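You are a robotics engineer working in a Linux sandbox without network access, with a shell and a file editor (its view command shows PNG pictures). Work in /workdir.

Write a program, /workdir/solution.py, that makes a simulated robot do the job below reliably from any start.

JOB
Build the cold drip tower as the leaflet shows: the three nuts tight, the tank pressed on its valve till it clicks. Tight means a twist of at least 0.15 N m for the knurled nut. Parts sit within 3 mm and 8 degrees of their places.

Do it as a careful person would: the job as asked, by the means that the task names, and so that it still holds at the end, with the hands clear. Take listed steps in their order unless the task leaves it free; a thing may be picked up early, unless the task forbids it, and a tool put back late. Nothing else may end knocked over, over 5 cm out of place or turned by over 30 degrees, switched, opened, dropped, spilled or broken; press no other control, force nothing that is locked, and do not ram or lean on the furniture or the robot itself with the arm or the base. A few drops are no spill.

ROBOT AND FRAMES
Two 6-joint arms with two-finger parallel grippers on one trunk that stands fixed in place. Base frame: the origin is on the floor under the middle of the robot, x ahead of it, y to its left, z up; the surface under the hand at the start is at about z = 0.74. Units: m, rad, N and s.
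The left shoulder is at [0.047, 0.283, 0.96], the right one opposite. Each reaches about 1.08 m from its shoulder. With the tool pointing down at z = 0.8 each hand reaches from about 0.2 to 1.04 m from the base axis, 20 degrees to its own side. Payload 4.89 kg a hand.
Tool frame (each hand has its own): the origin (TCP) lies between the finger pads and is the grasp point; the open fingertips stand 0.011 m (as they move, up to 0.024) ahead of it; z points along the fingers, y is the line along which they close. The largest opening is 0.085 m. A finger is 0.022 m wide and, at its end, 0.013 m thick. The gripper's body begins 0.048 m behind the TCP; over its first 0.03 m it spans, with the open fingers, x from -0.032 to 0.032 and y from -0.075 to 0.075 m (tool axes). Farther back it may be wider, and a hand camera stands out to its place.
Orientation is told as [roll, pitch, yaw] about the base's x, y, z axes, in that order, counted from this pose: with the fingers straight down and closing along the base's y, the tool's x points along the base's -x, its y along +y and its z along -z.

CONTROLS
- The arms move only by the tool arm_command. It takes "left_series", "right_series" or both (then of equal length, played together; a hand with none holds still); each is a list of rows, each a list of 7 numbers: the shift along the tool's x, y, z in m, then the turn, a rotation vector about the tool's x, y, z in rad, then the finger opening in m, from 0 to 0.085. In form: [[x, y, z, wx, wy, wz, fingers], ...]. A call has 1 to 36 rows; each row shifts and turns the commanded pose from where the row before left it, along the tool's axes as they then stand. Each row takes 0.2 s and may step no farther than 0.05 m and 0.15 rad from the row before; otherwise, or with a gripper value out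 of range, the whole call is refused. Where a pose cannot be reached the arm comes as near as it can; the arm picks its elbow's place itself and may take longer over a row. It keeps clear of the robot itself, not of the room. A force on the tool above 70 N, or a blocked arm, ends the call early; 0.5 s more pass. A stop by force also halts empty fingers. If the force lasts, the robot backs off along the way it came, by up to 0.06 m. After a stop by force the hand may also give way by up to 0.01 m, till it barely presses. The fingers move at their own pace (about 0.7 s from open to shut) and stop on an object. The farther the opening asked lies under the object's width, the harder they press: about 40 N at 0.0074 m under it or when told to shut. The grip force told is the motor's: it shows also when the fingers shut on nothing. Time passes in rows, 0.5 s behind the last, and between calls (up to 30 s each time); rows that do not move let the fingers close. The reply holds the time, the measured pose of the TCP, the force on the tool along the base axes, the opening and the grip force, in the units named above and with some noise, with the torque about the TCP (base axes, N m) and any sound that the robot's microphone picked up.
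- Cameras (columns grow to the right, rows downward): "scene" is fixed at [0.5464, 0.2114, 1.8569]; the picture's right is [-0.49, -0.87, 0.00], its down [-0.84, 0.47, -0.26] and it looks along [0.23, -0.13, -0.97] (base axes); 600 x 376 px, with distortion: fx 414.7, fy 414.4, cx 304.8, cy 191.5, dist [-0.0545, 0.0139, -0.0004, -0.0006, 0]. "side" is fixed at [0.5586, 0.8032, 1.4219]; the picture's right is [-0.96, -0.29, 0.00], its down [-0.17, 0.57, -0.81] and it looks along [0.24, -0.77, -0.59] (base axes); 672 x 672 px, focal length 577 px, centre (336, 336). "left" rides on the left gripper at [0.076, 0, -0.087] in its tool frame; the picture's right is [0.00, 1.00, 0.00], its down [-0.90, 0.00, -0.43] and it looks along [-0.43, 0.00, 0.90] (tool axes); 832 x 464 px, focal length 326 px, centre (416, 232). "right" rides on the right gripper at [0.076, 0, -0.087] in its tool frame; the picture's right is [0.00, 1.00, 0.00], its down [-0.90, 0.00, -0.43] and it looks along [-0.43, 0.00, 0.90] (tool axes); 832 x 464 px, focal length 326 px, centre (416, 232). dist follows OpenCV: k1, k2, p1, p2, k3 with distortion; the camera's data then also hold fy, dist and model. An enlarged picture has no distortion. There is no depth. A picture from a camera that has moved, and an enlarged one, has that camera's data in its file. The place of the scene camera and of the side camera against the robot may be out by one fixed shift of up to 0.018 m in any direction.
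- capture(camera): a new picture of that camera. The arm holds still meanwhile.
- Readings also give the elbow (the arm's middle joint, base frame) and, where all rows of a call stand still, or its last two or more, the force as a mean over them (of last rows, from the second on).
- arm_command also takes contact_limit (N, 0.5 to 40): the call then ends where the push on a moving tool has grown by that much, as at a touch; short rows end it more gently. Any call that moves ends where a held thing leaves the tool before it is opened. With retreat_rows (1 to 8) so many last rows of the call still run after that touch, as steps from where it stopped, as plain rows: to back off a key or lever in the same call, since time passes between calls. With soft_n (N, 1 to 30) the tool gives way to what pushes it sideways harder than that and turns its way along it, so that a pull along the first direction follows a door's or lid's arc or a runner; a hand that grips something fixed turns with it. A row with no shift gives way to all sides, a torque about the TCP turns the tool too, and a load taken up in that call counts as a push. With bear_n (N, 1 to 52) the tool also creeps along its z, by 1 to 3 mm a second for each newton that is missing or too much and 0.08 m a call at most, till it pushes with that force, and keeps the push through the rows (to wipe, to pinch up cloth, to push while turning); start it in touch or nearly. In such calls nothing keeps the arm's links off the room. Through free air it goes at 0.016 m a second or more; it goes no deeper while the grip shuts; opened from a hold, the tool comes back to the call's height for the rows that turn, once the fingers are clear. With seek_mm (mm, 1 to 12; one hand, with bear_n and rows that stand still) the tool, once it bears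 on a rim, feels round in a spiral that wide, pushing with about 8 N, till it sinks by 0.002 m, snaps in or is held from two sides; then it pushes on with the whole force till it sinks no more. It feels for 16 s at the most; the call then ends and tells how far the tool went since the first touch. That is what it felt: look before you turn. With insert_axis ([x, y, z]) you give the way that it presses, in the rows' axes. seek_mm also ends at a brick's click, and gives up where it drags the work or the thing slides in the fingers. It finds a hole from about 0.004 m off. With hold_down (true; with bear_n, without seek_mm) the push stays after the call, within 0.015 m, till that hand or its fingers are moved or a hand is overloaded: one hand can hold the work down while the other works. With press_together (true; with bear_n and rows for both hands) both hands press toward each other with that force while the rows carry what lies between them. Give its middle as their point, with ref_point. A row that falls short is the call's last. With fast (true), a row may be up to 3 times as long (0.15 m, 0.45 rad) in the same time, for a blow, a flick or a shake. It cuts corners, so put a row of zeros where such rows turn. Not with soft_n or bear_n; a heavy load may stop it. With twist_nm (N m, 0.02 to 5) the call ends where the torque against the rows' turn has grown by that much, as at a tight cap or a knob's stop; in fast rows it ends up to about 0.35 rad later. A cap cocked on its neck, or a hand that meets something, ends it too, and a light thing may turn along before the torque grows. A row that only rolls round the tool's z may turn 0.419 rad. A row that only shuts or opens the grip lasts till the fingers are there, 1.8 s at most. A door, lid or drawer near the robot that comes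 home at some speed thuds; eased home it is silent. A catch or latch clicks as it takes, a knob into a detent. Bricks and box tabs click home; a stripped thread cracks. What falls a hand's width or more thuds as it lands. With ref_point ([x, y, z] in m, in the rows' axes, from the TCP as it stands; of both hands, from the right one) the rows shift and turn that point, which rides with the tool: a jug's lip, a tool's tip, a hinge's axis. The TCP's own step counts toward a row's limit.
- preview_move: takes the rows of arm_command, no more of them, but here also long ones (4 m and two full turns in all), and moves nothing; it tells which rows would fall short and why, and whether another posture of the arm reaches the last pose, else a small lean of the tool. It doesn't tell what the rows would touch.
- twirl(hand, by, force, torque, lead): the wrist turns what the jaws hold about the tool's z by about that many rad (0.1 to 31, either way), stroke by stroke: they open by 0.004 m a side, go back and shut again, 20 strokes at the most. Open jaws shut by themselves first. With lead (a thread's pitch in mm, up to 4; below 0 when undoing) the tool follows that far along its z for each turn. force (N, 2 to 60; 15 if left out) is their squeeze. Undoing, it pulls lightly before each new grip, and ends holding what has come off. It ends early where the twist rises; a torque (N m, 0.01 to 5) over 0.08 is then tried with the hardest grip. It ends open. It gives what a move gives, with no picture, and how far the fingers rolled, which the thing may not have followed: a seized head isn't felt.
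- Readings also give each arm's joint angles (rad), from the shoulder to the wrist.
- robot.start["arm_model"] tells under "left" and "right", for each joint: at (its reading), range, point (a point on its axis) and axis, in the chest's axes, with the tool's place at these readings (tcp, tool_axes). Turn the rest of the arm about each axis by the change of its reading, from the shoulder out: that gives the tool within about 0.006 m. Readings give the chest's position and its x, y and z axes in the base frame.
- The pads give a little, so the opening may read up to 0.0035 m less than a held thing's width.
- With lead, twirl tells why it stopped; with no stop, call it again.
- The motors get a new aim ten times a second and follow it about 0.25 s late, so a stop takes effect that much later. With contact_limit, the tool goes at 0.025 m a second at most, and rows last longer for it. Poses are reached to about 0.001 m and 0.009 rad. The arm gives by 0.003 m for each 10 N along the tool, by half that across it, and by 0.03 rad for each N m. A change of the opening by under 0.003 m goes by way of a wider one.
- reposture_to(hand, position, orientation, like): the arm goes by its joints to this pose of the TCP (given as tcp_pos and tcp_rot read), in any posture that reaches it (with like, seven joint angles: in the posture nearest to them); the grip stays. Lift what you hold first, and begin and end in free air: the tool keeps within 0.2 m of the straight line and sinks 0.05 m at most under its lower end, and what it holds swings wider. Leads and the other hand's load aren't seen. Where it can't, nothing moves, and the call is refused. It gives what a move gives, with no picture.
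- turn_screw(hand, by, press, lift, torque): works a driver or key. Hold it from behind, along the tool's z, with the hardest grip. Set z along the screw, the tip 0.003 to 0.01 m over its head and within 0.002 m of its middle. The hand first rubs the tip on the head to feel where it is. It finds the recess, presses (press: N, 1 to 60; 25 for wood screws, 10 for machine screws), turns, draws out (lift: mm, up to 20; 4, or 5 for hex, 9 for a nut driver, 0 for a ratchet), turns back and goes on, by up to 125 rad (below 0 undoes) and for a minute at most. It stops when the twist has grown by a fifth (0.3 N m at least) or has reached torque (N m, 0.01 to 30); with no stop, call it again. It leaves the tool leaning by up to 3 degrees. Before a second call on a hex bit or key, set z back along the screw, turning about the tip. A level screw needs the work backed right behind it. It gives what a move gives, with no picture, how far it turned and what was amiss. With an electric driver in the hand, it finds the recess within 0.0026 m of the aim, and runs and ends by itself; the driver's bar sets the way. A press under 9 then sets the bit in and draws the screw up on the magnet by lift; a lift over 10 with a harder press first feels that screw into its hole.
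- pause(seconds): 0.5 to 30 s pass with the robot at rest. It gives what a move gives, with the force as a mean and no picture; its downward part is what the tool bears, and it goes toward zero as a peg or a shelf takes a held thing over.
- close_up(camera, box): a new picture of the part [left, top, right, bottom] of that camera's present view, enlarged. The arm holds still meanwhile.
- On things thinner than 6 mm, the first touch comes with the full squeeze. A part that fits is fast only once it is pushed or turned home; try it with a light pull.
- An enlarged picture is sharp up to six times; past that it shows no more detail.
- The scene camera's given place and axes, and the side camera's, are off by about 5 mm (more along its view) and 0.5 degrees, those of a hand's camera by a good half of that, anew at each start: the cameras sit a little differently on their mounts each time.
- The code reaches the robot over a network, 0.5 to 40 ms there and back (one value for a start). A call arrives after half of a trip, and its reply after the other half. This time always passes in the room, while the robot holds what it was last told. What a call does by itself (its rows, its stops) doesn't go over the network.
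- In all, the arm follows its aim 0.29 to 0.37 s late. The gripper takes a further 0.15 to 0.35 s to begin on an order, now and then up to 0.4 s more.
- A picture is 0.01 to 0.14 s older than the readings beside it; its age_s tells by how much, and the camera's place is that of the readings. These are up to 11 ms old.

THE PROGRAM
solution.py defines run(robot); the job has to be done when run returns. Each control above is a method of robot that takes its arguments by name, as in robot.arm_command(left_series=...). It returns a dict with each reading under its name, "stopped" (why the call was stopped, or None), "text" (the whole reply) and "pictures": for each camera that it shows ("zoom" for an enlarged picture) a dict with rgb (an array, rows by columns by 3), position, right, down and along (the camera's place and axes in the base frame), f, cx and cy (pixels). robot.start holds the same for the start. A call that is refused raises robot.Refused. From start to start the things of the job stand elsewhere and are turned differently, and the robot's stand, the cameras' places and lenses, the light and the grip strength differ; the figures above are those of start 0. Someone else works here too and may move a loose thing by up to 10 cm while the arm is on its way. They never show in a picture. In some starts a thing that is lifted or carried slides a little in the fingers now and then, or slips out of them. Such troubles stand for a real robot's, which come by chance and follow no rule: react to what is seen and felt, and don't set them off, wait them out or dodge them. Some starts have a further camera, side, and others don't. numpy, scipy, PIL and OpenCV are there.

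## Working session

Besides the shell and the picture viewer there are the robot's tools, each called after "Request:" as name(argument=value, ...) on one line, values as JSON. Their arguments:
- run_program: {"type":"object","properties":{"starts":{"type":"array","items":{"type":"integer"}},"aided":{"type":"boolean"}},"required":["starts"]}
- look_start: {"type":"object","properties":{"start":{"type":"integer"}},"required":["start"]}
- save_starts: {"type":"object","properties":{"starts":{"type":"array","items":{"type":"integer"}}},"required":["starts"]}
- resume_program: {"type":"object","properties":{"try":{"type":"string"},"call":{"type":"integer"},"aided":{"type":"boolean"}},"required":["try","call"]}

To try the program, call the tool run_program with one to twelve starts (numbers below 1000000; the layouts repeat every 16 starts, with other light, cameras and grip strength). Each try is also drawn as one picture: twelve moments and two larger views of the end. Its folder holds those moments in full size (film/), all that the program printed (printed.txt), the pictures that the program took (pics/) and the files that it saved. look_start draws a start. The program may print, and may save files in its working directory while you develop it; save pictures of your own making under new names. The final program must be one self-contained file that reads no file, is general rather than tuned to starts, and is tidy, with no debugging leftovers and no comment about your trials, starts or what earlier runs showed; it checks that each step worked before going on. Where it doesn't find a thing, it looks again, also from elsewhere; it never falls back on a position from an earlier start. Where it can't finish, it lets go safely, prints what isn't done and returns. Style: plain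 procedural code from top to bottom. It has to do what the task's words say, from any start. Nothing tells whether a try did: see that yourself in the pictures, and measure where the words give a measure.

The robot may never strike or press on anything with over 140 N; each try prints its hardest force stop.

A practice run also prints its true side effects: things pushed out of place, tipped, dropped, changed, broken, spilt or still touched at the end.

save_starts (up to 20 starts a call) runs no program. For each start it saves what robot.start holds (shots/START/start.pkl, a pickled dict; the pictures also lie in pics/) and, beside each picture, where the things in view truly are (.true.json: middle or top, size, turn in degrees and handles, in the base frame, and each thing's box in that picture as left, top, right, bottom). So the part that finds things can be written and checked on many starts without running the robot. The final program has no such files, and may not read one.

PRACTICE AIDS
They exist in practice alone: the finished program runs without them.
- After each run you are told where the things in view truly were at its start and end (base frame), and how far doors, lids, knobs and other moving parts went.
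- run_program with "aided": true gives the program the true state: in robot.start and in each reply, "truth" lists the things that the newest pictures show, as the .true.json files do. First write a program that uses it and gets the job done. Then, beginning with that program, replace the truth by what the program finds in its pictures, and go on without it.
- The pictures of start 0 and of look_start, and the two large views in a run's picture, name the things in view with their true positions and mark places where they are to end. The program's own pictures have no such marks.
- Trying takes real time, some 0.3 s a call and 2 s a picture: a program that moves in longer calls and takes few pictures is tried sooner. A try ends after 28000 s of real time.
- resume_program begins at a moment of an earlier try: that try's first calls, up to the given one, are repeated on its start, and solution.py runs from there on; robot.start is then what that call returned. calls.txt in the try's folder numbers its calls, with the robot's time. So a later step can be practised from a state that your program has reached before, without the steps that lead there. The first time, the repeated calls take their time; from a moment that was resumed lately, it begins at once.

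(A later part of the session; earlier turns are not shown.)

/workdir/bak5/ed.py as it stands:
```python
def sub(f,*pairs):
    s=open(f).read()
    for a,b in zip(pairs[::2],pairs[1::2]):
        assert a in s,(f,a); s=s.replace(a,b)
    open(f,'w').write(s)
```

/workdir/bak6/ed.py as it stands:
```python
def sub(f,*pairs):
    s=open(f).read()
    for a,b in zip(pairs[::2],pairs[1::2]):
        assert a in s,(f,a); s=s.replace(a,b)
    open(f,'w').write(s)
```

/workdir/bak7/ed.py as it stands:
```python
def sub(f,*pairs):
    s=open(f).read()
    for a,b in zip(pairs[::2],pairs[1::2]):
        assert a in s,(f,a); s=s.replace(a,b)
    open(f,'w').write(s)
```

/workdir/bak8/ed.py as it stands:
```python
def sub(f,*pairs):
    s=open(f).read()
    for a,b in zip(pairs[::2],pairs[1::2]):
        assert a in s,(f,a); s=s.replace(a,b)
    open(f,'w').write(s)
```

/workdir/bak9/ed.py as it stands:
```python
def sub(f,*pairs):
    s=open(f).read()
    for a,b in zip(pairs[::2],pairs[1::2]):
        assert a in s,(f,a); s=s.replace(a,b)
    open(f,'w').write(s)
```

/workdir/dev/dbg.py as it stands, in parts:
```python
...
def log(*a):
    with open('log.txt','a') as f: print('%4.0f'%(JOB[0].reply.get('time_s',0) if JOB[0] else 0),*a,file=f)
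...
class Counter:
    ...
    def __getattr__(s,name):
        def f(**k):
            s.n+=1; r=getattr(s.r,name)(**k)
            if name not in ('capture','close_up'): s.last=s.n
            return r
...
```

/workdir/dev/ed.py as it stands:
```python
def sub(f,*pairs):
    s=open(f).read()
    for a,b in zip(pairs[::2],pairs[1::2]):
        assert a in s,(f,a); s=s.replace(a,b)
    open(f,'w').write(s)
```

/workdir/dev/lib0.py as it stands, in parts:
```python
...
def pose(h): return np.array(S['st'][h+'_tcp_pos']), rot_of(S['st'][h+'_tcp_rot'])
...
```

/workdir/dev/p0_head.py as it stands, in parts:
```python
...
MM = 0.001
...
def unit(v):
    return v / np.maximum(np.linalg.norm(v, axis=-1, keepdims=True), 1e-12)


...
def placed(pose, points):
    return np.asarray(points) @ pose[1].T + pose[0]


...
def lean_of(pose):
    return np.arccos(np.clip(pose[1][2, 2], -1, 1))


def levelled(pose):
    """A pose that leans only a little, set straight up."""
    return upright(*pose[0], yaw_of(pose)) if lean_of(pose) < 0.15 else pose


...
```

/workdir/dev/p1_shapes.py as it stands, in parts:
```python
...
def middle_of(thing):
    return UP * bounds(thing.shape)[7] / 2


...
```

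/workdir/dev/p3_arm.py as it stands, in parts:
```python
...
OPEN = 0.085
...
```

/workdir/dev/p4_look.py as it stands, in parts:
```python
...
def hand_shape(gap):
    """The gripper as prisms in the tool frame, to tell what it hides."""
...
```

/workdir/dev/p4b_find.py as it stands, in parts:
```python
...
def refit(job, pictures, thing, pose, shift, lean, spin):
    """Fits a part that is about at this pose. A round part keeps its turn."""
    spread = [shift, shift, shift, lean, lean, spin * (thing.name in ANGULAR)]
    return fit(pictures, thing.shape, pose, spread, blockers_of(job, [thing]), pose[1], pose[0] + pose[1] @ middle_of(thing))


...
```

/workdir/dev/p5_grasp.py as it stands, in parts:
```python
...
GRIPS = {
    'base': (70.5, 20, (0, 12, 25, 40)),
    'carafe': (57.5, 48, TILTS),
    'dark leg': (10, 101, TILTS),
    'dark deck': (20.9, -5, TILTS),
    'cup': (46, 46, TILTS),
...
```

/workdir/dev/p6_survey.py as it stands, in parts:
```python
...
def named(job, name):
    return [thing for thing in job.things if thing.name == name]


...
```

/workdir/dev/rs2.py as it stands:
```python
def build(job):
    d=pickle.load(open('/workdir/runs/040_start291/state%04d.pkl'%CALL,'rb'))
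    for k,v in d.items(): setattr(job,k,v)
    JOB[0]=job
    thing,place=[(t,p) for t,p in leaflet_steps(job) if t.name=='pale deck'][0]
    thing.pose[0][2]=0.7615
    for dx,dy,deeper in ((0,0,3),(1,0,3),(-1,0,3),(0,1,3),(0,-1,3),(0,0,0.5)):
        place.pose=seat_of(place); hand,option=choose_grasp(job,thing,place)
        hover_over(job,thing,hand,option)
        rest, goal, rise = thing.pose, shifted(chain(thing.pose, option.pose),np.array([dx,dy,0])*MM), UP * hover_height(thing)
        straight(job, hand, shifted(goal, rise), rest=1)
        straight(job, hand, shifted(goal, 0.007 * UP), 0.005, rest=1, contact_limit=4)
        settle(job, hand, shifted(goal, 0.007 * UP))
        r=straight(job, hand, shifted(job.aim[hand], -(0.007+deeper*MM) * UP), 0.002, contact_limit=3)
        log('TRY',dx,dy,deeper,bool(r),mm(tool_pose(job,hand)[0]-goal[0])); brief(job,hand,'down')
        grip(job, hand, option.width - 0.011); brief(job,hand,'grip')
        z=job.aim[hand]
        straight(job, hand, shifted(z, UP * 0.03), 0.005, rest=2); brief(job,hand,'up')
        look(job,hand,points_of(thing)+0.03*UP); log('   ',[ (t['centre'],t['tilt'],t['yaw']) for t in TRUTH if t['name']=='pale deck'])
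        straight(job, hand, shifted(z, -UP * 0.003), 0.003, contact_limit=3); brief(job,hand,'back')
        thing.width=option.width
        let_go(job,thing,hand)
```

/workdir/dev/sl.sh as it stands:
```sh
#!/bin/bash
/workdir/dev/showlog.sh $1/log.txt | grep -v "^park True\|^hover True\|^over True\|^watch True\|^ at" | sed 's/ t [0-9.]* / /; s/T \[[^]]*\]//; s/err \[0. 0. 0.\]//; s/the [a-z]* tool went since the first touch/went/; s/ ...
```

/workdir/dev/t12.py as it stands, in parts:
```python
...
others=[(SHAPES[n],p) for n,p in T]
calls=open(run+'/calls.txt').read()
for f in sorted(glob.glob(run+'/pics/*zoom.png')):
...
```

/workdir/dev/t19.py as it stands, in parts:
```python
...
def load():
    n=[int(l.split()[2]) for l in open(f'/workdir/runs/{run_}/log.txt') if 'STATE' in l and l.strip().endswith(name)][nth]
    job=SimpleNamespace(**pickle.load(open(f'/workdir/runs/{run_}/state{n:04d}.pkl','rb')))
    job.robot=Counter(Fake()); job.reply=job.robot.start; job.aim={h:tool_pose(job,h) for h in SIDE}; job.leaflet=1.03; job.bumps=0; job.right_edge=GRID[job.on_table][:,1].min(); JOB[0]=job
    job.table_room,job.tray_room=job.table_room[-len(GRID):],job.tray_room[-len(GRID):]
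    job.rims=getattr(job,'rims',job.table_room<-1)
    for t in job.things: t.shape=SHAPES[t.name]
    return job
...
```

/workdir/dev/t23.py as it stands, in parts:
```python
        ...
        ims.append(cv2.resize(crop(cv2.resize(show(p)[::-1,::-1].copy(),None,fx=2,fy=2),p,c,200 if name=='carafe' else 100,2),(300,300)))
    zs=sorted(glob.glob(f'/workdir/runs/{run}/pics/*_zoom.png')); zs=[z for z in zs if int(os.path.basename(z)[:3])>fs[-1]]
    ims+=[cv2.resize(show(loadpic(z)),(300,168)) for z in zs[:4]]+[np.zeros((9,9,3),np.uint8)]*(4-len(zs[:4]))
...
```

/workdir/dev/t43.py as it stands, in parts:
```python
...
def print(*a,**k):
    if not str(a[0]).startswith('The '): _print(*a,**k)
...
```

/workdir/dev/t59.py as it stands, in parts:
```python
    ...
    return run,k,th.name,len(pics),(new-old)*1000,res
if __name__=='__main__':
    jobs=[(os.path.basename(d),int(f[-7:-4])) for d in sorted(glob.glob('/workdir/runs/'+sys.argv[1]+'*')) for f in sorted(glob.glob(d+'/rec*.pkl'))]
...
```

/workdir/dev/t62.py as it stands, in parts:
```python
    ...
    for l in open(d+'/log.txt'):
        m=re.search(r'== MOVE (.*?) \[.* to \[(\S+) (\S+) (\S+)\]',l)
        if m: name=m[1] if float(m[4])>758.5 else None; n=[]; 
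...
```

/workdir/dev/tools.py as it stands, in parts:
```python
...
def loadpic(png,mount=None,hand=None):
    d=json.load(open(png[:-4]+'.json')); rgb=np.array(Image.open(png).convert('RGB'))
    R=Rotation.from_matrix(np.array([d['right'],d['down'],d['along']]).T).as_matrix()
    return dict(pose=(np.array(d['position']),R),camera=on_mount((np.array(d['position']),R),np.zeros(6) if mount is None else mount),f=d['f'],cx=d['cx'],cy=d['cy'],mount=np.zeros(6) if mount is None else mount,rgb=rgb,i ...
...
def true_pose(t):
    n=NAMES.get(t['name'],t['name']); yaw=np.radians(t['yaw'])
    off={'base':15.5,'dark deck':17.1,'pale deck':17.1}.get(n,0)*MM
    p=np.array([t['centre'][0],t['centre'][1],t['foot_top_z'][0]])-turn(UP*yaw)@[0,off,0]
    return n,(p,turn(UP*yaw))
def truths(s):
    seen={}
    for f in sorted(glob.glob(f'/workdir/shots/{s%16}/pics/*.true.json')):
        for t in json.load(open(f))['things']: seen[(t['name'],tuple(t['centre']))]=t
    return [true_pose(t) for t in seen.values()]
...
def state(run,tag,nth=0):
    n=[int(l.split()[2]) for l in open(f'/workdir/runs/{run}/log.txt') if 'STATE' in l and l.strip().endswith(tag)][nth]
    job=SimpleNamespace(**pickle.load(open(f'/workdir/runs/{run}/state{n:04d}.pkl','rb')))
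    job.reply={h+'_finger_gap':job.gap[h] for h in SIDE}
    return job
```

```bash
cd /workdir/dev; cat > t66.py <<'E'
# replay of first hovers against the true start poses
from tools import *
import re,collections
from multiprocessing import Pool
def run_one(d):
    run=os.path.basename(d); s=int(run.split('start')[1]); out=[]
    zooms=sorted(glob.glob(d+'/pics/*_zoom.png'),key=lambda f:int(os.path.basename(f).split('_')[0]))
    calls=[int(l.split()[0]) for l in open(d+'/calls.txt') if 'close_up' in l]
    T=truths(s); L=open(d+'/log.txt').read().split('\n'); seen=set()
    for i,l in enumerate(L):
        if 'STATE' not in l or i+3>=len(L) or 'hover True' not in L[i+2] or 'pick' not in L[i+3]: continue
        n=int(l.split()[2]); name=l.split(None,3)[3].strip()
        m=re.search(r'\[(\S+) (\S+) (\S+)\]',L[i+1]); p=np.array([float(v) for v in m.groups()])*MM
        job=SimpleNamespace(**pickle.load(open(d+'/state%04d.pkl'%n,'rb')))
        thing=min(named(job,name),key=lambda t:np.linalg.norm(t.pose[0]-p))
        tr=[q for nm,q in T if nm==name and np.linalg.norm(q[0]-p)<0.006]
        if not tr or lean_of(thing.pose)>0.15: continue
        hand='left' if ' left ' in L[i+3] else 'right'
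        pic=loadpic(zooms[[c>n for c in calls].index(True)],job.mount[hand],hand)
        pic['hands']=[(hand_shape(min(GRIPS[name][0]*MM+0.018,OPEN) if 'deck' not in name else 0.066 if name=='pale deck' else 0.042),pic['hands'][0][1])]
        f=refit(job,[pic],thing,levelled(thing.pose),1.8*MM,0.005,0.03)
        if f.quality<0.75: continue
        ray=unit(placed(f.pose,middle_of(thing))-pic['camera'][0])
        out.append((name,run,tr[0][0],thing.pose[0],f.pose[0],ray))
    return out
if __name__=='__main__':
    with Pool(2) as p: R=sum(p.map(run_one,sorted(glob.glob('/workdir/runs/040_*')+glob.glob('/workdir/runs/037_*')+glob.glob('/workdir/runs/039_*'))),[])
    pickle.dump(R,open('/tmp/hov.pkl','wb'))
E
export OMP_NUM_THREADS=1 OPENBLAS_NUM_THREADS=1; time python3 t66.py; cat > t67.py <<'E'
import pickle,numpy as np,collections
R=pickle.load(open('/tmp/hov.pkl','rb')); D=collections.defaultdict(list)
for n,run,T,S,F,ray in R: D[n].append((T,S,F,ray))
for n,v in D.items():
    T,S,F,ray=(np.array(x) for x in zip(*v))
    E={'survey':S,'raw':F,'zsnap':F+ray*((S-F)[:,2]/ray[:,2])[:,None],'near':F+ray*((S-F)*ray).sum(1)[:,None]}
    E['half']=(E['near']+F)/2
    print(n,len(v),'elev %.0f'%np.degrees(np.arcsin(-ray[:,2])).mean())
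    for k,e in E.items():
        e=(e-T)*1000; print('   %-7s'%k,'mean',e.mean(0).round(1),'sd',e.std(0).round(1),'xy90 %.1f max %.1f'%(np.percentile(np.linalg.norm(e[:,:2],axis=1),90),np.linalg.norm(e[:,:2],axis=1).max()))
E
python3 t67.py
```

```text
cup 7 elev 47
   survey  mean [0.6 0.3 1.2] sd [0.8 0.6 0.4] xy90 2.0 max 2.3
   raw     mean [0.5 0.1 0.9] sd [1.3 1.  0.9] xy90 2.3 max 4.3
   zsnap   mean [ 0.3 -0.1  1.2] sd [1.7 1.1 0.4] xy90 3.0 max 4.9
   near    mean [0.3 0.2 1.3] sd [1.3 1.  0.5] xy90 2.3 max 4.2
   half    mean [0.4 0.1 1.1] sd [1.3 1.  0.7] xy90 2.3 max 4.2
dark leg 11 elev 27
   survey  mean [ 0.8 -0.1  0.8] sd [0.4 0.7 0.3] xy90 1.6 max 1.7
   raw     mean [ 0.4 -0.5  0.4] sd [0.4 0.4 0.4] xy90 1.3 max 1.4
   zsnap   mean [-0.4 -0.   0.8] sd [0.8 0.6 0.3] xy90 1.5 max 1.8
   near    mean [ 0.3 -0.4  0.4] sd [0.4 0.4 0.4] xy90 1.1 max 1.3
   half    mean [ 0.4 -0.5  0.4] sd [0.4 0.4 0.4] xy90 1.1 max 1.4
base 19 elev 63
   survey  mean [-0.3  0.   0.6] sd [0.7 0.5 0.3] xy90 1.4 max 1.7
   raw     mean [-0.2  0.2 -0.2] sd [0.6 0.5 0.3] xy90 1.1 max 1.2
   zsnap   mean [-0.3  0.3  0.6] sd [0.6 0.8 0.3] xy90 1.2 max 2.0
   near    mean [-0.3  0.3  0.4] sd [0.6 0.7 0.2] xy90 1.2 max 1.8
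   half    mean [-0.2  0.2  0.1] sd [0.6 0.6 0.2] xy90 1.1 max 1.5
plate 8 elev 62
   survey  mean [-0.5  0.3  1.6] sd [0.5 0.6 0.4] xy90 1.3 max 1.3
   raw     mean [0.5 0.3 0.3] sd [2.4 1.5 1.8] xy90 4.4 max 4.6
   zsnap   mean [ 0.2 -0.3  1.6] sd [2.4 2.1 0.4] xy90 4.8 max 6.2
   near    mean [ 0.2 -0.2  1.5] sd [2.4 1.8 1.1] xy90 4.6 max 5.5
   half    mean [0.3 0.  0.9] sd [2.4 1.6 1.4] xy90 4.4 max 5.0
pale leg 23 elev 42
   survey  mean [ 0.  -0.1  1. ] sd [0.5 0.6 0.2] xy90 1.3 max 1.5
   raw     mean [ 0.1 -0.1  0.6] sd [2.4 1.8 1.4] xy90 5.0 max 6.1
   zsnap   mean [-0.2  0.3  1. ] sd [2.9 2.9 0.2] xy90 6.8 max 8.9
   near    mean [0.  0.2 0.8] sd [2.3 1.6 1.6] xy90 4.9 max 5.8
   half    mean [0.1 0.1 0.7] sd [2.4 1.7 1.5] xy90 5.0 max 6.0
nut 13 elev 59
   survey  mean [ 0.6  0.4 -0.3] sd [0.5 0.9 0.4] xy90 1.6 max 2.2
   raw     mean [-0.   0.1 -1.4] sd [1.7 0.8 0.8] xy90 2.5 max 5.1
   zsnap   mean [-0.6 -0.  -0.3] sd [1.9 0.9 0.4] xy90 3.3 max 5.2
   near    mean [-0.2  0.1 -0.9] sd [1.7 0.9 0.8] xy90 2.5 max 5.1
   half    mean [-0.1  0.1 -1.1] sd [1.7 0.8 0.7] xy90 2.5 max 5.1
pale deck 10 elev 45
   survey  mean [0.1 0.  0.9] sd [0.4 0.8 0.5] xy90 1.4 max 1.6
   raw     mean [0.1 0.4 1.5] sd [2.7 1.8 1.1] xy90 4.8 max 5.4
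   zsnap   mean [0.2 0.9 0.9] sd [2.7 2.8 0.5] xy90 5.4 max 6.2
   near    mean [0.1 0.5 1.4] sd [2.8 1.5 1.3] xy90 4.6 max 5.4
   half    mean [0.1 0.4 1.4] sd [2.7 1.7 1.2] xy90 4.7 max 5.4
valve 5 elev 73
   survey  mean [-0.   0.7  0.2] sd [0.8 1.1 0.2] xy90 2.0 max 2.3
   raw     mean [1.  0.2 0.5] sd [2.3 0.8 0.7] xy90 4.0 max 5.5
   zsnap   mean [1.1 0.1 0.2] sd [2.5 1.  0.2] xy90 4.3 max 6.1
   near    mean [1.  0.2 0.7] sd [2.2 0.8 0.8] xy90 3.9 max 5.3
   half    mean [1.  0.2 0.6] sd [2.2 0.8 0.7] xy90 3.9 max 5.4
sieve 5 elev 51
   survey  mean [ 0.1 -0.4  1.3] sd [0.6 0.4 0.2] xy90 1.0 max 1.1
   raw     mean [-0.1 -1.5  1.2] sd [0.9 1.1 2.5] xy90 2.9 max 3.9
   zsnap   mean [ 0.3 -2.1  1.3] sd [2.4 3.5 0.2] xy90 6.8 max 10.2
   near    mean [-0.3 -1.1  2. ] sd [0.9 1.2 2.1] xy90 2.7 max 3.6
   half    mean [-0.2 -1.3  1.6] sd [0.9 1.1 2.3] xy90 2.8 max 3.8
lid 4 elev 56
   survey  mean [ 0.2 -0.3 -0.9] sd [0.4 1.2 1.1] xy90 1.6 max 1.6
   raw     mean [ 1.1 -0.6 -1.5] sd [1.1 1.6 0.7] xy90 3.4 max 3.7
   zsnap   mean [ 0.6 -1.1 -0.9] sd [1.6 2.2 1.1] xy90 4.4 max 5.1
   near    mean [ 0.7 -0.8 -0.7] sd [1.5 1.6 0.8] xy90 3.4 max 3.7
   half    mean [ 0.9 -0.7 -1.1] sd [1.3 1.6 0.6] xy90 3.4 max 3.7
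dark deck 1 elev 33
   survey  mean [ 0.3 -1.   0.2] sd [0. 0. 0.] xy90 1.0 max 1.0
   raw     mean [ 0.3 -1.6 -0.3] sd [0. 0. 0.] xy90 1.6 max 1.6
   zsnap   mean [-0.1 -2.3  0.2] sd [0. 0. 0.] xy90 2.3 max 2.3
   near    mean [ 0.4 -1.5 -0.4] sd [0. 0. 0.] xy90 1.5 max 1.5
   half    mean [ 0.4 -1.5 -0.4] sd [0. 0. 0.] xy90 1.6 max 1.6
real	0m19.017s
user	0m15.896s
sys	0m6.213s
```

```bash
cd /workdir/dev; python3 - <<'E'
from ed import sub
sub('t66.py',"pic=loadpic(zooms[[c>n for c in calls].index(True)]","n=min(c for c in range(n+1,n+9) if c not in calls)\n        pic=loadpic(zooms[[c>n for c in calls].index(True)]")
E
export OMP_NUM_THREADS=1 OPENBLAS_NUM_THREADS=1; time python3 t66.py; python3 t67.py
```

```text
cup 31 elev 51
   survey  mean [0.4 0.3 1.1] sd [0.7 0.7 0.5] xy90 1.6 max 2.3
   raw     mean [ 0.3 -0.  -1. ] sd [0.3 0.4 0.4] xy90 0.9 max 1.2
   zsnap   mean [-1.6 -0.   1.1] sd [1.1 0.7 0.5] xy90 3.1 max 4.2
   near    mean [-0.6  0.1  0.1] sd [0.4 0.4 0.6] xy90 1.2 max 1.9
   half    mean [-0.2  0.  -0.5] sd [0.3 0.4 0.5] xy90 0.9 max 1.0
carafe 35 elev 58
   survey  mean [0.6 0.  0.7] sd [0.6 0.7 0.5] xy90 1.6 max 2.2
   raw     mean [-0.1  0.  -0.5] sd [0.4 0.4 0.3] xy90 0.7 max 1.0
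   zsnap   mean [-1.   0.   0.7] sd [0.8 0.6 0.5] xy90 2.1 max 3.5
   near    mean [-0.4  0.1 -0. ] sd [0.4 0.4 0.5] xy90 1.1 max 1.4
   half    mean [-0.2  0.1 -0.3] sd [0.4 0.4 0.3] xy90 0.9 max 1.2
dark leg 102 elev 60
   survey  mean [ 0.5 -0.1  0.7] sd [0.6 0.6 0.4] xy90 1.4 max 1.9
   raw     mean [-0.1  0.  -0.5] sd [0.4 0.3 0.5] xy90 0.8 max 1.2
   zsnap   mean [-0.8  0.   0.7] sd [0.4 0.3 0.4] xy90 1.3 max 1.7
   near    mean [-0.5  0.   0.2] sd [0.3 0.3 0.4] xy90 1.0 max 1.3
   half    mean [-0.3  0.  -0.2] sd [0.4 0.3 0.4] xy90 0.8 max 1.2
dark deck 33 elev 58
   survey  mean [0.  0.1 0.6] sd [0.5 0.6 0.5] xy90 1.1 max 1.8
   raw     mean [-0.4 -0.1  0.6] sd [0.5 0.9 0.3] xy90 0.9 max 5.4
   zsnap   mean [-0.4 -0.2  0.6] sd [0.5 0.9 0.5] xy90 0.9 max 5.3
   near    mean [-0.3 -0.2  0.5] sd [0.3 0.8 0.7] xy90 0.8 max 4.1
   half    mean [-0.3 -0.1  0.6] sd [0.4 0.8 0.5] xy90 0.9 max 4.7
sieve 33 elev 59
   survey  mean [0.1 0.  1.4] sd [0.7 0.7 0.6] xy90 1.5 max 1.6
   raw     mean [ 0.1 -0.  -0.3] sd [0.6 0.5 0.9] xy90 1.3 max 1.9
   zsnap   mean [-0.6 -0.1  1.4] sd [0.6 0.6 0.6] xy90 1.6 max 1.9
   near    mean [-0.4 -0.1  1. ] sd [0.6 0.5 0.6] xy90 1.4 max 1.7
   half    mean [-0.2 -0.1  0.4] sd [0.5 0.5 0.6] xy90 0.9 max 1.4
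base 31 elev 61
   survey  mean [-0.4  0.1  0.7] sd [0.6 0.6 0.3] xy90 1.5 max 1.7
   raw     mean [-0.3  0.2 -0.2] sd [0.5 0.5 0.3] xy90 1.1 max 1.2
   zsnap   mean [-0.6  0.4  0.7] sd [0.7 0.7 0.3] xy90 1.6 max 3.0
   near    mean [-0.5  0.3  0.4] sd [0.5 0.6 0.3] xy90 1.3 max 1.8
   half    mean [-0.4  0.3  0.1] sd [0.5 0.5 0.3] xy90 1.2 max 1.5
plate 28 elev 57
   survey  mean [-0.1 -0.1  1.6] sd [0.5 0.7 0.4] xy90 1.3 max 1.7
   raw     mean [ 0.  -0.1 -0.5] sd [0.4 0.5 0.2] xy90 0.9 max 1.6
   zsnap   mean [-0.9  0.8  1.6] sd [0.6 1.3 0.4] xy90 2.6 max 5.5
   near    mean [-0.7  0.4  1. ] sd [0.5 0.8 0.5] xy90 1.7 max 2.4
   half    mean [-0.3  0.2  0.2] sd [0.4 0.6 0.3] xy90 1.2 max 1.9
pale leg 93 elev 63
   survey  mean [ 0.3 -0.   1. ] sd [0.5 0.6 0.3] xy90 1.4 max 1.7
   raw     mean [-0.2 -0.   0.3] sd [0.4 0.5 0.6] xy90 1.0 max 1.4
   zsnap   mean [-0.5 -0.2  1. ] sd [0.5 0.7 0.3] xy90 1.5 max 1.9
   near    mean [-0.4 -0.1  0.6] sd [0.4 0.6 0.3] xy90 1.3 max 1.6
   half    mean [-0.3 -0.1  0.5] sd [0.4 0.5 0.4] xy90 1.1 max 1.4
pale deck 26 elev 30
   survey  mean [0.  0.  0.8] sd [0.5 0.6 0.4] xy90 1.1 max 1.4
   raw     mean [-1.3  0.  -0. ] sd [0.3 0.2 0.3] xy90 1.7 max 2.1
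   zsnap   mean [-2.7 -0.2  0.8] sd [0.8 0.5 0.4] xy90 3.7 max 4.6
   near    mean [-0.7  0.1 -0.4] sd [0.4 0.4 0.3] xy90 1.2 max 1.7
   half    mean [-1.   0.  -0.2] sd [0.3 0.3 0.3] xy90 1.4 max 1.9
nut 26 elev 50
   survey  mean [ 0.7  0.3 -0.3] sd [0.7 0.8 0.5] xy90 1.6 max 2.7
   raw     mean [ 0.5 -0.1 -1.7] sd [0.6 0.6 0.4] xy90 1.6 max 2.2
   zsnap   mean [-0.6 -0.2 -0.3] sd [0.7 0.7 0.5] xy90 1.6 max 2.9
   near    mean [-0.1 -0.  -0.7] sd [0.5 0.5 0.4] xy90 1.2 max 1.5
   half    mean [ 0.2 -0.1 -1.2] sd [0.6 0.5 0.3] xy90 1.2 max 1.6
valve 26 elev 55
   survey  mean [ 0.2 -0.   0.1] sd [0.7 0.9 0.4] xy90 1.5 max 2.3
   raw     mean [-0.5  0.3 -0.2] sd [0.4 0.4 0.3] xy90 1.2 max 1.3
   zsnap   mean [-0.7  0.4  0.1] sd [0.5 0.6 0.4] xy90 1.5 max 2.4
   near    mean [-0.4  0.2 -0.3] sd [0.5 0.4 0.4] xy90 1.1 max 1.5
   half    mean [-0.4  0.3 -0.3] sd [0.4 0.4 0.3] xy90 1.2 max 1.4
lid 26 elev 50
   survey  mean [ 0.   0.1 -0.3] sd [0.5 0.8 1. ] xy90 1.3 max 1.6
   raw     mean [ 0.6  0.1 -1.6] sd [0.4 0.3 0.4] xy90 1.4 max 1.5
   zsnap   mean [-0.3  0.2 -0.3] sd [0.8 0.5 1. ] xy90 1.5 max 2.0
   near    mean [-0.2  0.2 -0.5] sd [0.6 0.5 0.7] xy90 1.3 max 1.5
   half    mean [ 0.2  0.1 -1. ] sd [0.5 0.4 0.5] xy90 1.1 max 1.2
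real	0m21.937s
user	0m36.555s
sys	0m1.624s
```

```bash
cd /workdir; ls; ls dev; wc -l dev/p*.py; cat dev/mk.sh
```

```text
bak1
bak2
bak3
bak4
bak5
bak6
bak7
bak8
bak9
dev
pics
runs
shots
solution.py
start0
cal.pkl
cal.py
cal2.pkl
cfg.py
dbg.py
e1.py
e10.py
e11.py
e12.py
e13.py
e14.py
e2.py
e3.py
e4.py
e5.py
e6.py
e7.py
e8.py
e9.py
ed.py
lg.sh
lib0.py
lib1.py
lib2.py
meas.py
meas2.py
mk.sh
mont.py
p0_head.py
p1_shapes.py
p2_fit.py
p3_arm.py
p4_look.py
p4b_find.py
p5_grasp.py
p6_survey.py
p7_handle.py
p8_steps.py
rs0.py
rs1.py
rs2.py
showlog.sh
sl.sh
t1.py
t10.py
t11.py
t12.py
t13.py
t14.py
t15.py
t16.py
t17.py
t18.py
t19.py
t2.py
t20.py
t21.py
t22.py
t23.py
t24.py
t25.py
t26.py
t27.py
t28.py
t29.py
t3.py
t30.py
t31.py
t32.py
t33.py
t34.py
t35.py
t36.py
t37.py
t38.py
t39.py
t4.py
t40.py
t41.py
t42.py
t43.py
t44.py
t45.py
t46.py
t47.py
t48.py
t49.py
t5.py
t50.py
t51.py
t52.py
t53.py
t54.py
t55.py
t56.py
t57.py
t58.py
t59.py
t6.py
t60.py
t61.py
t62.py
t63.py
t64.py
t65.py
t66.py
t67.py
t7.py
t8.py
t9.py
tools.py
util.py
x1.py
x2.py
x3.py
   69 dev/p0_head.py
  123 dev/p1_shapes.py
  162 dev/p2_fit.py
  304 dev/p3_arm.py
   80 dev/p4_look.py
  168 dev/p4b_find.py
  160 dev/p5_grasp.py
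  190 dev/p6_survey.py
  359 dev/p7_handle.py
  169 dev/p8_steps.py
 1784 total
#!/bin/bash
cd /workdir; cat dev/p[0-8]*_*.py "$@" > solution.py; python3 -c "compile(open('solution.py').read(),'s','exec')"
```

```bash
cd /workdir; cat dev/p7_handle.py
```

```text
# ---------------------------------------------------------------- places, and measuring a part against its place

def place_on(supports, height, depth, force, turns=24, at=(0, 0), tilt=1.0, short=3, fall=0):
    """A place on one part or on three legs.

    In mm: its height over them, the length of the joint, how far short the part may stop, and how far it must be
    left to slide by itself. force is the push allowed, turns the number of turns in which the part fits.
    """
    return SimpleNamespace(supports=supports, seat=np.array([*at, height]) * MM, depth=depth * MM, short=(short + fall) * MM,
                           fall=fall * MM, force=force, turns=turns, tilt=tilt)


def place_at(pose, turns, tilt=1.0):
    """A place on the table or on a tray."""
    return SimpleNamespace(supports=[], pose=pose, depth=0.0, short=0.015, fall=0.0, force=6, turns=turns, tilt=tilt)


def seat_of(place):
    """The pose that a part has in its place, as the supports now stand."""
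    points = np.array([placed(support.pose, place.seat) for support in place.supports])
    if len(points) == 3:
        posts = np.column_stack([POSTS, np.zeros(3)]) * MM
        own, seen = posts - posts.mean(0), points - points.mean(0)
        yaw = np.arctan2(np.cross(own, seen)[:, 2].sum(), (own * seen).sum())
        return upright(*(points.mean(0) - turn(UP * yaw) @ posts.mean(0)), yaw)
    return upright(*points[0], yaw_of(place.supports[0].pose)) if len(points) else place.pose


def off_seat(thing, place):
    return chain(inverse(seat_of(place)), thing.pose)


def target_for(thing, place):
    """The part's pose in its place, in the fitting turn that is nearest to its present one."""
    spin = yaw_of(off_seat(thing, place))
    return chain(seat_of(place), upright(0, 0, 0, spin - wrap(spin, 2 * np.pi / place.turns) * (place.turns < 24)))


def sits(thing, place):
    off = off_seat(thing, place)
    return (np.abs(off[0]) < ([0.005, 0.005, 0.0035] if place.supports else 0.008)).all() and lean_of(off) < 0.08


def fit_held(job, pictures, thing):
    """Fits a part in the fingers, where it may have slid or swung round the line of the grip."""
    centre, axes = tool_pose(job, thing.hand)
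    spread = [2.5 * MM, 0.7 * MM, 3 * MM, 0.02, 0.08, 0.03]
    found = fit(pictures, thing.shape, thing.pose, spread, blockers_of(job, [thing]), axes, centre)
    for slide in (0.008, 0.016, 0.024):
        if found.quality < 0.93:
            other = fit(pictures, thing.shape, shifted(thing.pose, -UP * slide), spread, blockers_of(job, [thing]), axes, centre)
            found = other if other.quality > found.quality + 0.025 and other.pose[0][2] < found.pose[0][2] - 0.003 else found
    for swing in (-0.25, 0.25, -0.5, 0.5, 0):
        if found.quality < SEEN:
            pose = chain((centre, axes @ turn([0, swing, 0])), thing.grasp)
            other = fit(pictures, thing.shape, pose, np.array(spread) * 1.5, blockers_of(job, [thing]), axes, centre)
            found = other if other.quality > found.quality else found
    return found


def mark_apart(job, pictures, thing, found, shift):
    """Lets each picture find the edges of a fitted part for itself, as two views never quite agree."""
    if len(pictures) > 1:
        fits = [fit([picture], thing.shape, found.pose, [shift] * 3 + [0] * 3, blockers_of(job, [thing])) for picture in pictures]
        found.marks = [mark for one in fits for mark in one.marks]


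def correct(job, thing, pose, with_tower):
    """Gives a part a new pose; the poses of the whole tower may go along with it."""
    spin = turn(turn_of(pose[1] @ thing.pose[1].T))
    change = pose[0] - spin @ thing.pose[0], spin
    for other in job.things:
        if other is thing or with_tower and other.built:
            other.pose = chain(change, other.pose)


def post_near(floor, thing):
    """The post or the middle of a floor (x, y in mm) that is nearest to a part."""
    return min(POSTS + [(0, 0)], key=lambda at: np.linalg.norm(placed(inverse(floor.pose), thing.pose[0])[:2] - np.array(at) * MM))


def centred(thing, floor):
    """The pose of a part of the tower, shifted so that its axis meets the floor where it belongs."""
    post, axis = placed(floor.pose, np.array([*post_near(floor, thing), 0]) * MM), thing.pose[1][:, 2]
    return post + axis * (thing.pose[0][2] - post[2]) / axis[2], thing.pose[1]


def measure(job, thing, place, hands):
    """Looks at a part, its supports and the tower's top floor from these hands, and corrects their poses.

    Tells whether the part was seen.
    """
    floor = ([None] + [other for other in job.things if other.built and other.name in FLOORS])[-1]
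    parts = [floor] + [support for support in place.supports if support is not floor] if place.supports else []
    points = np.vstack([points_of(other) for other in [thing] + parts])
    pictures = [look(job, hand, points[points[:, 2] > thing.pose[0][2] - 0.06]) for hand in hands]
    own = fit_held(job, pictures, thing) if thing.hand else refit(job, pictures, thing, thing.pose, 1.5 * MM, 0.03, 0.02)
    if own.quality < SEEN:
        return False
    thing.pose, pairs = own.pose, [(thing, own)]
    mark_apart(job, pictures, thing, own, 1.2 * MM)
    for other in parts:
        found = refit(job, pictures, other, other.pose, (1.5 if other is floor else 0.7) * MM, 0.003, 0.02)
        if found.quality < PLAIN:
            wider = refit(job, pictures, other, other.pose, 2 * MM, 0.003, 0.02)
            found = wider if wider.quality > found.quality + 0.1 else found
        if found.quality > SEEN:
            if other is floor:
                correct(job, floor, found.pose, True)
            else:
                mark_apart(job, pictures, other, found, 0.7 * MM)
                found.pose = centred(other, floor)[0], found.pose[1]  # what the views leave open stays as it should be
            pairs.append((other, found))
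    spreads = [[MM, MM, MM, 0.02, 0.02, 0.02]]
    spreads += [[MM if other is floor else 0.7 * MM] * 3 + [0.003, 0.003, 0.02] for other, _ in pairs[1:]]
    adjust([found for _, found in pairs], spreads, MOUNT_SPREAD / 8)
    for other, found in pairs:
        correct(job, other, found.pose, other is floor)
    if thing.hand:
        thing.grasp = chain(inverse(tool_pose(job, thing.hand)), thing.pose)
    return True


# ---------------------------------------------------------------- picking up and putting in

def holds(job, thing):
    """Tells whether the part is still between the fingers; if it isn't, it counts as loose again."""
    if thing.hand and job.reply[thing.hand + '_finger_gap'] < thing.width - 0.007:
        thing.hand = None
    return thing.hand is not None


def hover_over(job, thing, hand, option):
    """Brings the open hand over a part and looks at it from there. Tells whether it is where it was thought to be."""
    stand_back(job, OTHER[hand])
    job.gap[hand] = option.opening
    if not travel(job, hand, shifted(chain(thing.pose, option.pose), UP * hover_height(thing))):
        stand_back(job, hand)
        thing.barred.append(chain(thing.pose, option.pose))
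        return False
    pictures = [look(job, hand, points_of(thing), 0.012)]
    near = refit(job, pictures, thing, levelled(thing.pose), 1.8 * MM, 0.005, 0.03)
    far = refit(job, pictures, thing, thing.pose, 4 * MM, 0.12, 0.1)
    found = far if far.quality > near.quality + 0.05 else near
    if found.quality < SEEN:
        look_again(job, thing)
        return False
    ray, sunk = placed(found.pose, middle_of(thing)) - pictures[0]['camera'][0], thing.pose[0][2] - found.pose[0][2]
    thing.pose = shifted(found.pose, ray * sunk / ray[2] * (abs(sunk) < 3.5 * MM))  # one view says little about depth
    return True


def near_edge(thing):
    return thing.pose[0][0] < TABLE_FRONT + 0.085 and thing.pose[0][2] < TABLE + 0.06


def pick_up(job, thing, hand, option):
    """Takes the part that the hand hovers over. Tells whether it has it."""
    rest, goal, rise = thing.pose, chain(thing.pose, option.pose), UP * hover_height(thing)
    straight(job, hand, shifted(goal, rise), rest=1)
    if not straight(job, hand, shifted(goal, 0.007 * UP), 0.005, rest=1, contact_limit=4):
        settle(job, hand, shifted(goal, 0.007 * UP))
        straight(job, hand, shifted(job.aim[hand], -0.007 * UP), 0.002, contact_limit=3)
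    if tool_pose(job, hand)[0][2] > goal[0][2] + 0.003:
        thing.barred.append(goal)
    elif abs(grip(job, hand, option.width - 0.011) + 0.002 - option.width) < 0.0045:
        thing.hand, thing.width, thing.grasp = hand, option.width, chain(inverse(tool_pose(job, hand)), rest)
        thing.grasp[0][1] = inverse(option.pose)[0][1]
        straight(job, hand, shifted(job.aim[hand], UP * (0.015 if near_edge(thing) else 0.035)), 0.005, rest=2)
        if holds(job, thing):
            return True
        thing.pose = rest
    grip(job, hand, option.opening)
    straight(job, hand, shifted(goal, rise), 0.008)
    return False


def let_go(job, thing, hand):
    """Opens the fingers and lifts them clear."""
    thing.hand = None
    grip(job, hand, thing.width + (0.005 if thing.name == 'pale deck' else 0.009))
    straight(job, hand, shifted(job.aim[hand], UP * hover_height(thing)), 0.008, rest=1)


def second_view(job, hand, goal, rise, joint):
    """Brings the other hand's camera to look at a joint from the side, clear of the hand's way down to its goal.

    Returns the hands whose cameras see the joint.
    """
    own = unit((chain(goal, CAMERA)[0] - joint) * [1, 1, 0])
    lifts = postures_of(hand, [shifted(goal, UP * rise * k) for k in (0, 0.5, 1)])
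    centres, radii, _ = body_balls(hand, lifts, hand_balls(job.gap[hand] + 0.02))
    there = watch(job, OTHER[hand], joint, (12, 22), (0.28, 0.34), lambda way: np.linalg.norm(np.cross(way, own), axis=1),
                  other=(centres.reshape(-1, 3), np.tile(radii, 3)))
    return [hand, OTHER[hand]] if there else [hand]


def draw_inward(job, thing):
    """Takes a part that was picked up near the table's edge well over the table, before it is lifted any higher."""
    hand, (x, y, _) = thing.hand, thing.pose[0]
    steps = [np.array([to - x, aside, 0.03]) for to in (0.73, 0.76, 0.79) for aside in np.linspace(-0.18, 0.18, 13) if abs(y + aside) < 0.48]
    poses = [shifted(job.aim[hand], step) for step in sorted(steps, key=np.linalg.norm)]
    room, spare = clearance(job, hand, postures_of(hand, poses), loaded_balls(job, hand))
    for k in np.flatnonzero((room > 0.025) & (spare > 0.01))[:1]:
        travel(job, hand, poses[k])


def bring_over(job, thing, place):
    """Carries a part to just over its place and measures it there. Returns the hands whose cameras see it, or None."""
    hand = thing.hand
    stand_back(job, OTHER[hand])
    if near_edge(thing) and place.supports:
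        draw_inward(job, thing)
    for attempt in range(3 * holds(job, thing)):
        place.pose = seat_of(place)
        cost, pose = best_placing(job, hand, thing, inverse(thing.grasp), thing.width, place)
        goal, hands = chain(pose, inverse(thing.grasp)), [hand]
        stand_back(job, OTHER[hand])
        if cost == np.inf or not travel(job, hand, shifted(goal, UP * (place.depth + 0.014))) or not holds(job, thing):
            return None
        if place.supports:
            hands = second_view(job, hand, goal, max(place.depth + 0.03, hover_height(thing)), pose[0] + UP * (place.depth + 0.005))
        if measure(job, thing, place, hands) and lean_of(off_seat(thing, place)) < 0.09 or attempt == 2 and not place.supports:
            return hands
    return None


def line_up(job, thing, place, aside):
    """Holds a part straight over its place, close above the first touch."""
    goal = chain(shifted(target_for(thing, place), UP * (place.depth + 0.0025) + aside), inverse(thing.grasp))
    over = shifted(goal, UP * max(job.aim[thing.hand][0][2] - goal[0][2], 0))
    if not (straight(job, thing.hand, over, 0.005, contact_limit=15) or straight(job, thing.hand, goal, 0.004, rest=1, contact_limit=15)):
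        settle(job, thing.hand, goal, thing.grasp[0])


def lower(job, thing, place):
    """Lowers a part till it bears. Returns how far over its place it stopped."""
    way = thing.pose[0][2] - seat_of(place)[0][2] - (place.fall or -0.006)
    straight(job, thing.hand, shifted(job.aim[thing.hand], -UP * way), 0.0012, rest=1, contact_limit=place.force)
    return thing.pose[0][2] - seat_of(place)[0][2]


def put_in(job, thing, place, hands):
    """Sets a held part into its place. Where it catches, it is lifted, measured anew and tried a little to one side;
    a pale leg, whose square socket can't be seen, is turned a little instead.
    """
    others = [(turn(UP * 2.4 * k)[0] * (0.6 + 0.15 * k) * MM, 0) for k in range(2, 8)]
    if thing.name == 'pale leg':
        unwind = np.copysign(1, -postures_of(thing.hand, [job.aim[thing.hand]])[0, 6])
        others = [(0, unwind * spin) for spin in np.radians(np.diff([0, 6, -6, 12, -12, *range(18, 73, 6)]))]
    for aside, spin in [(0, 0), (0, 0)] + others:
        thing.grasp, thing.pose = (chain(pose, upright(0, 0, 0, spin)) for pose in (thing.grasp, thing.pose))
        line_up(job, thing, place, aside)
        if not holds(job, thing):
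            return False
        if place.supports and measure(job, thing, place, hands):
            line_up(job, thing, place, aside)
        if lower(job, thing, place) < place.short:
            return True
        straight(job, thing.hand, shifted(job.aim[thing.hand], UP * (place.depth + 0.006 - off_seat(thing, place)[0][2])), 0.003)
        if not holds(job, thing):
            return False
        measure(job, thing, place, hands)
    return False


def move(job, thing, place):
    """Takes a part to a place and checks that it sits there. Tells whether it does."""
    for _ in range(8):
        if not holds(job, thing):
            place.pose = seat_of(place)
            choice = choose_grasp(job, thing, place)
            if choice is None:
                return False
            if not hover_over(job, thing, *choice):
                continue
            if place.supports and sits(thing, place):
                return True
            if not pick_up(job, thing, *choice):
                continue
        hands = bring_over(job, thing, place)
        if hands and (put_in(job, thing, place, hands) or not holds(job, thing)):
            let_go(job, thing, hands[0])
            if lean_of(seat_of(place)) > 1:
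                return True
            thing.pose = target_for(thing, place)
            if measure(job, thing, place, hands) and sits(thing, place):
                return True
        elif holds(job, thing):
            return False
        else:
            look_again(job, thing)
    return False


# ---------------------------------------------------------------- making fast

def close_in(job, thing, tilt, higher=0.0):
    """Brings an open hand, tilted this far at most, down round a part in the tower. Returns the hand."""
    thing.pose = upright(*thing.pose[0])
    for _ in range(3):
        choice = choose_grasp(job, thing, place_at(thing.pose, 24, tilt))
        if choice:
            hand, option = choice
            goal, job.gap[hand] = shifted(chain(thing.pose, option.pose), UP * higher), option.opening
            stand_back(job, OTHER[hand])
            if travel(job, hand, shifted(goal, UP * hover_height(thing))):
                straight(job, hand, goal, 0.005, rest=1, contact_limit=4)
                settle(job, hand, goal)
                thing.width = option.width
                return hand
            thing.barred.append(goal)
    raise RuntimeError(f'the {thing.name} is out of reach')


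def sits_after(job, thing, place, hand):
    """Lifts the hand off a part in the tower, and tells whether both cameras then see the part in its place."""
    let_go(job, thing, hand)
    return measure(job, thing, place, second_view(job, hand, job.aim[hand], 0, thing.pose[0] + 0.008 * UP)) and sits(thing, place)


def twirl(job, hand):
    """Spins a nut down its thread. Returns after how many rad it came tight, or 0 if it did not."""
    rolled = 0
    for _ in range(4):
        take_reply(job, hand, job.robot.twirl(hand=hand, by=26, force=20, torque=0.24, lead=1.0), resync=True)
        rolled += sum(float(number) for number in re.findall(r'fingers rolled: (\d+\.?\d*)', job.reply['text']))
        if 'twist' in job.reply['text']:
            return max(rolled, 0.1)
    return 0


def tighten(job, nut, deck):
    """Screws a nut that sits on a leg's stud down till it is tight, and is seen on the deck or has run its five turns."""
    place = place_on([deck], 10.3, 0, 0, at=post_near(deck, nut))
    for _ in range(3):
        hand = close_in(job, nut, 0, 3.5 * MM)
        rolled = twirl(job, hand)
        if rolled:
            nut.pose = shifted(nut.pose, -UP * off_seat(nut, place)[0][2])
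        if sits_after(job, nut, place, hand) and rolled or rolled > 10 * np.pi:
            return
    raise RuntimeError('a nut does not come tight')


def press_home(job, tank, place):
    """Presses the tank on the valve, harder each time, unless it has already clicked."""
    for force in (12, 20, 30):
        if 'tank' not in job.clicked:
            hand = close_in(job, tank, 1.0)
            grip(job, hand, tank.width - 0.011)
            tank.hand, tank.grasp = hand, chain(inverse(tool_pose(job, hand)), tank.pose)
            straight(job, hand, shifted(job.aim[hand], -0.014 * UP), 0.001, rest=1, contact_limit=force)
            if not sits_after(job, tank, place, hand):
                job.clicked.discard('tank')
    if 'tank' not in job.clicked:
        print('The tank was pressed down, but no click was heard.')
```

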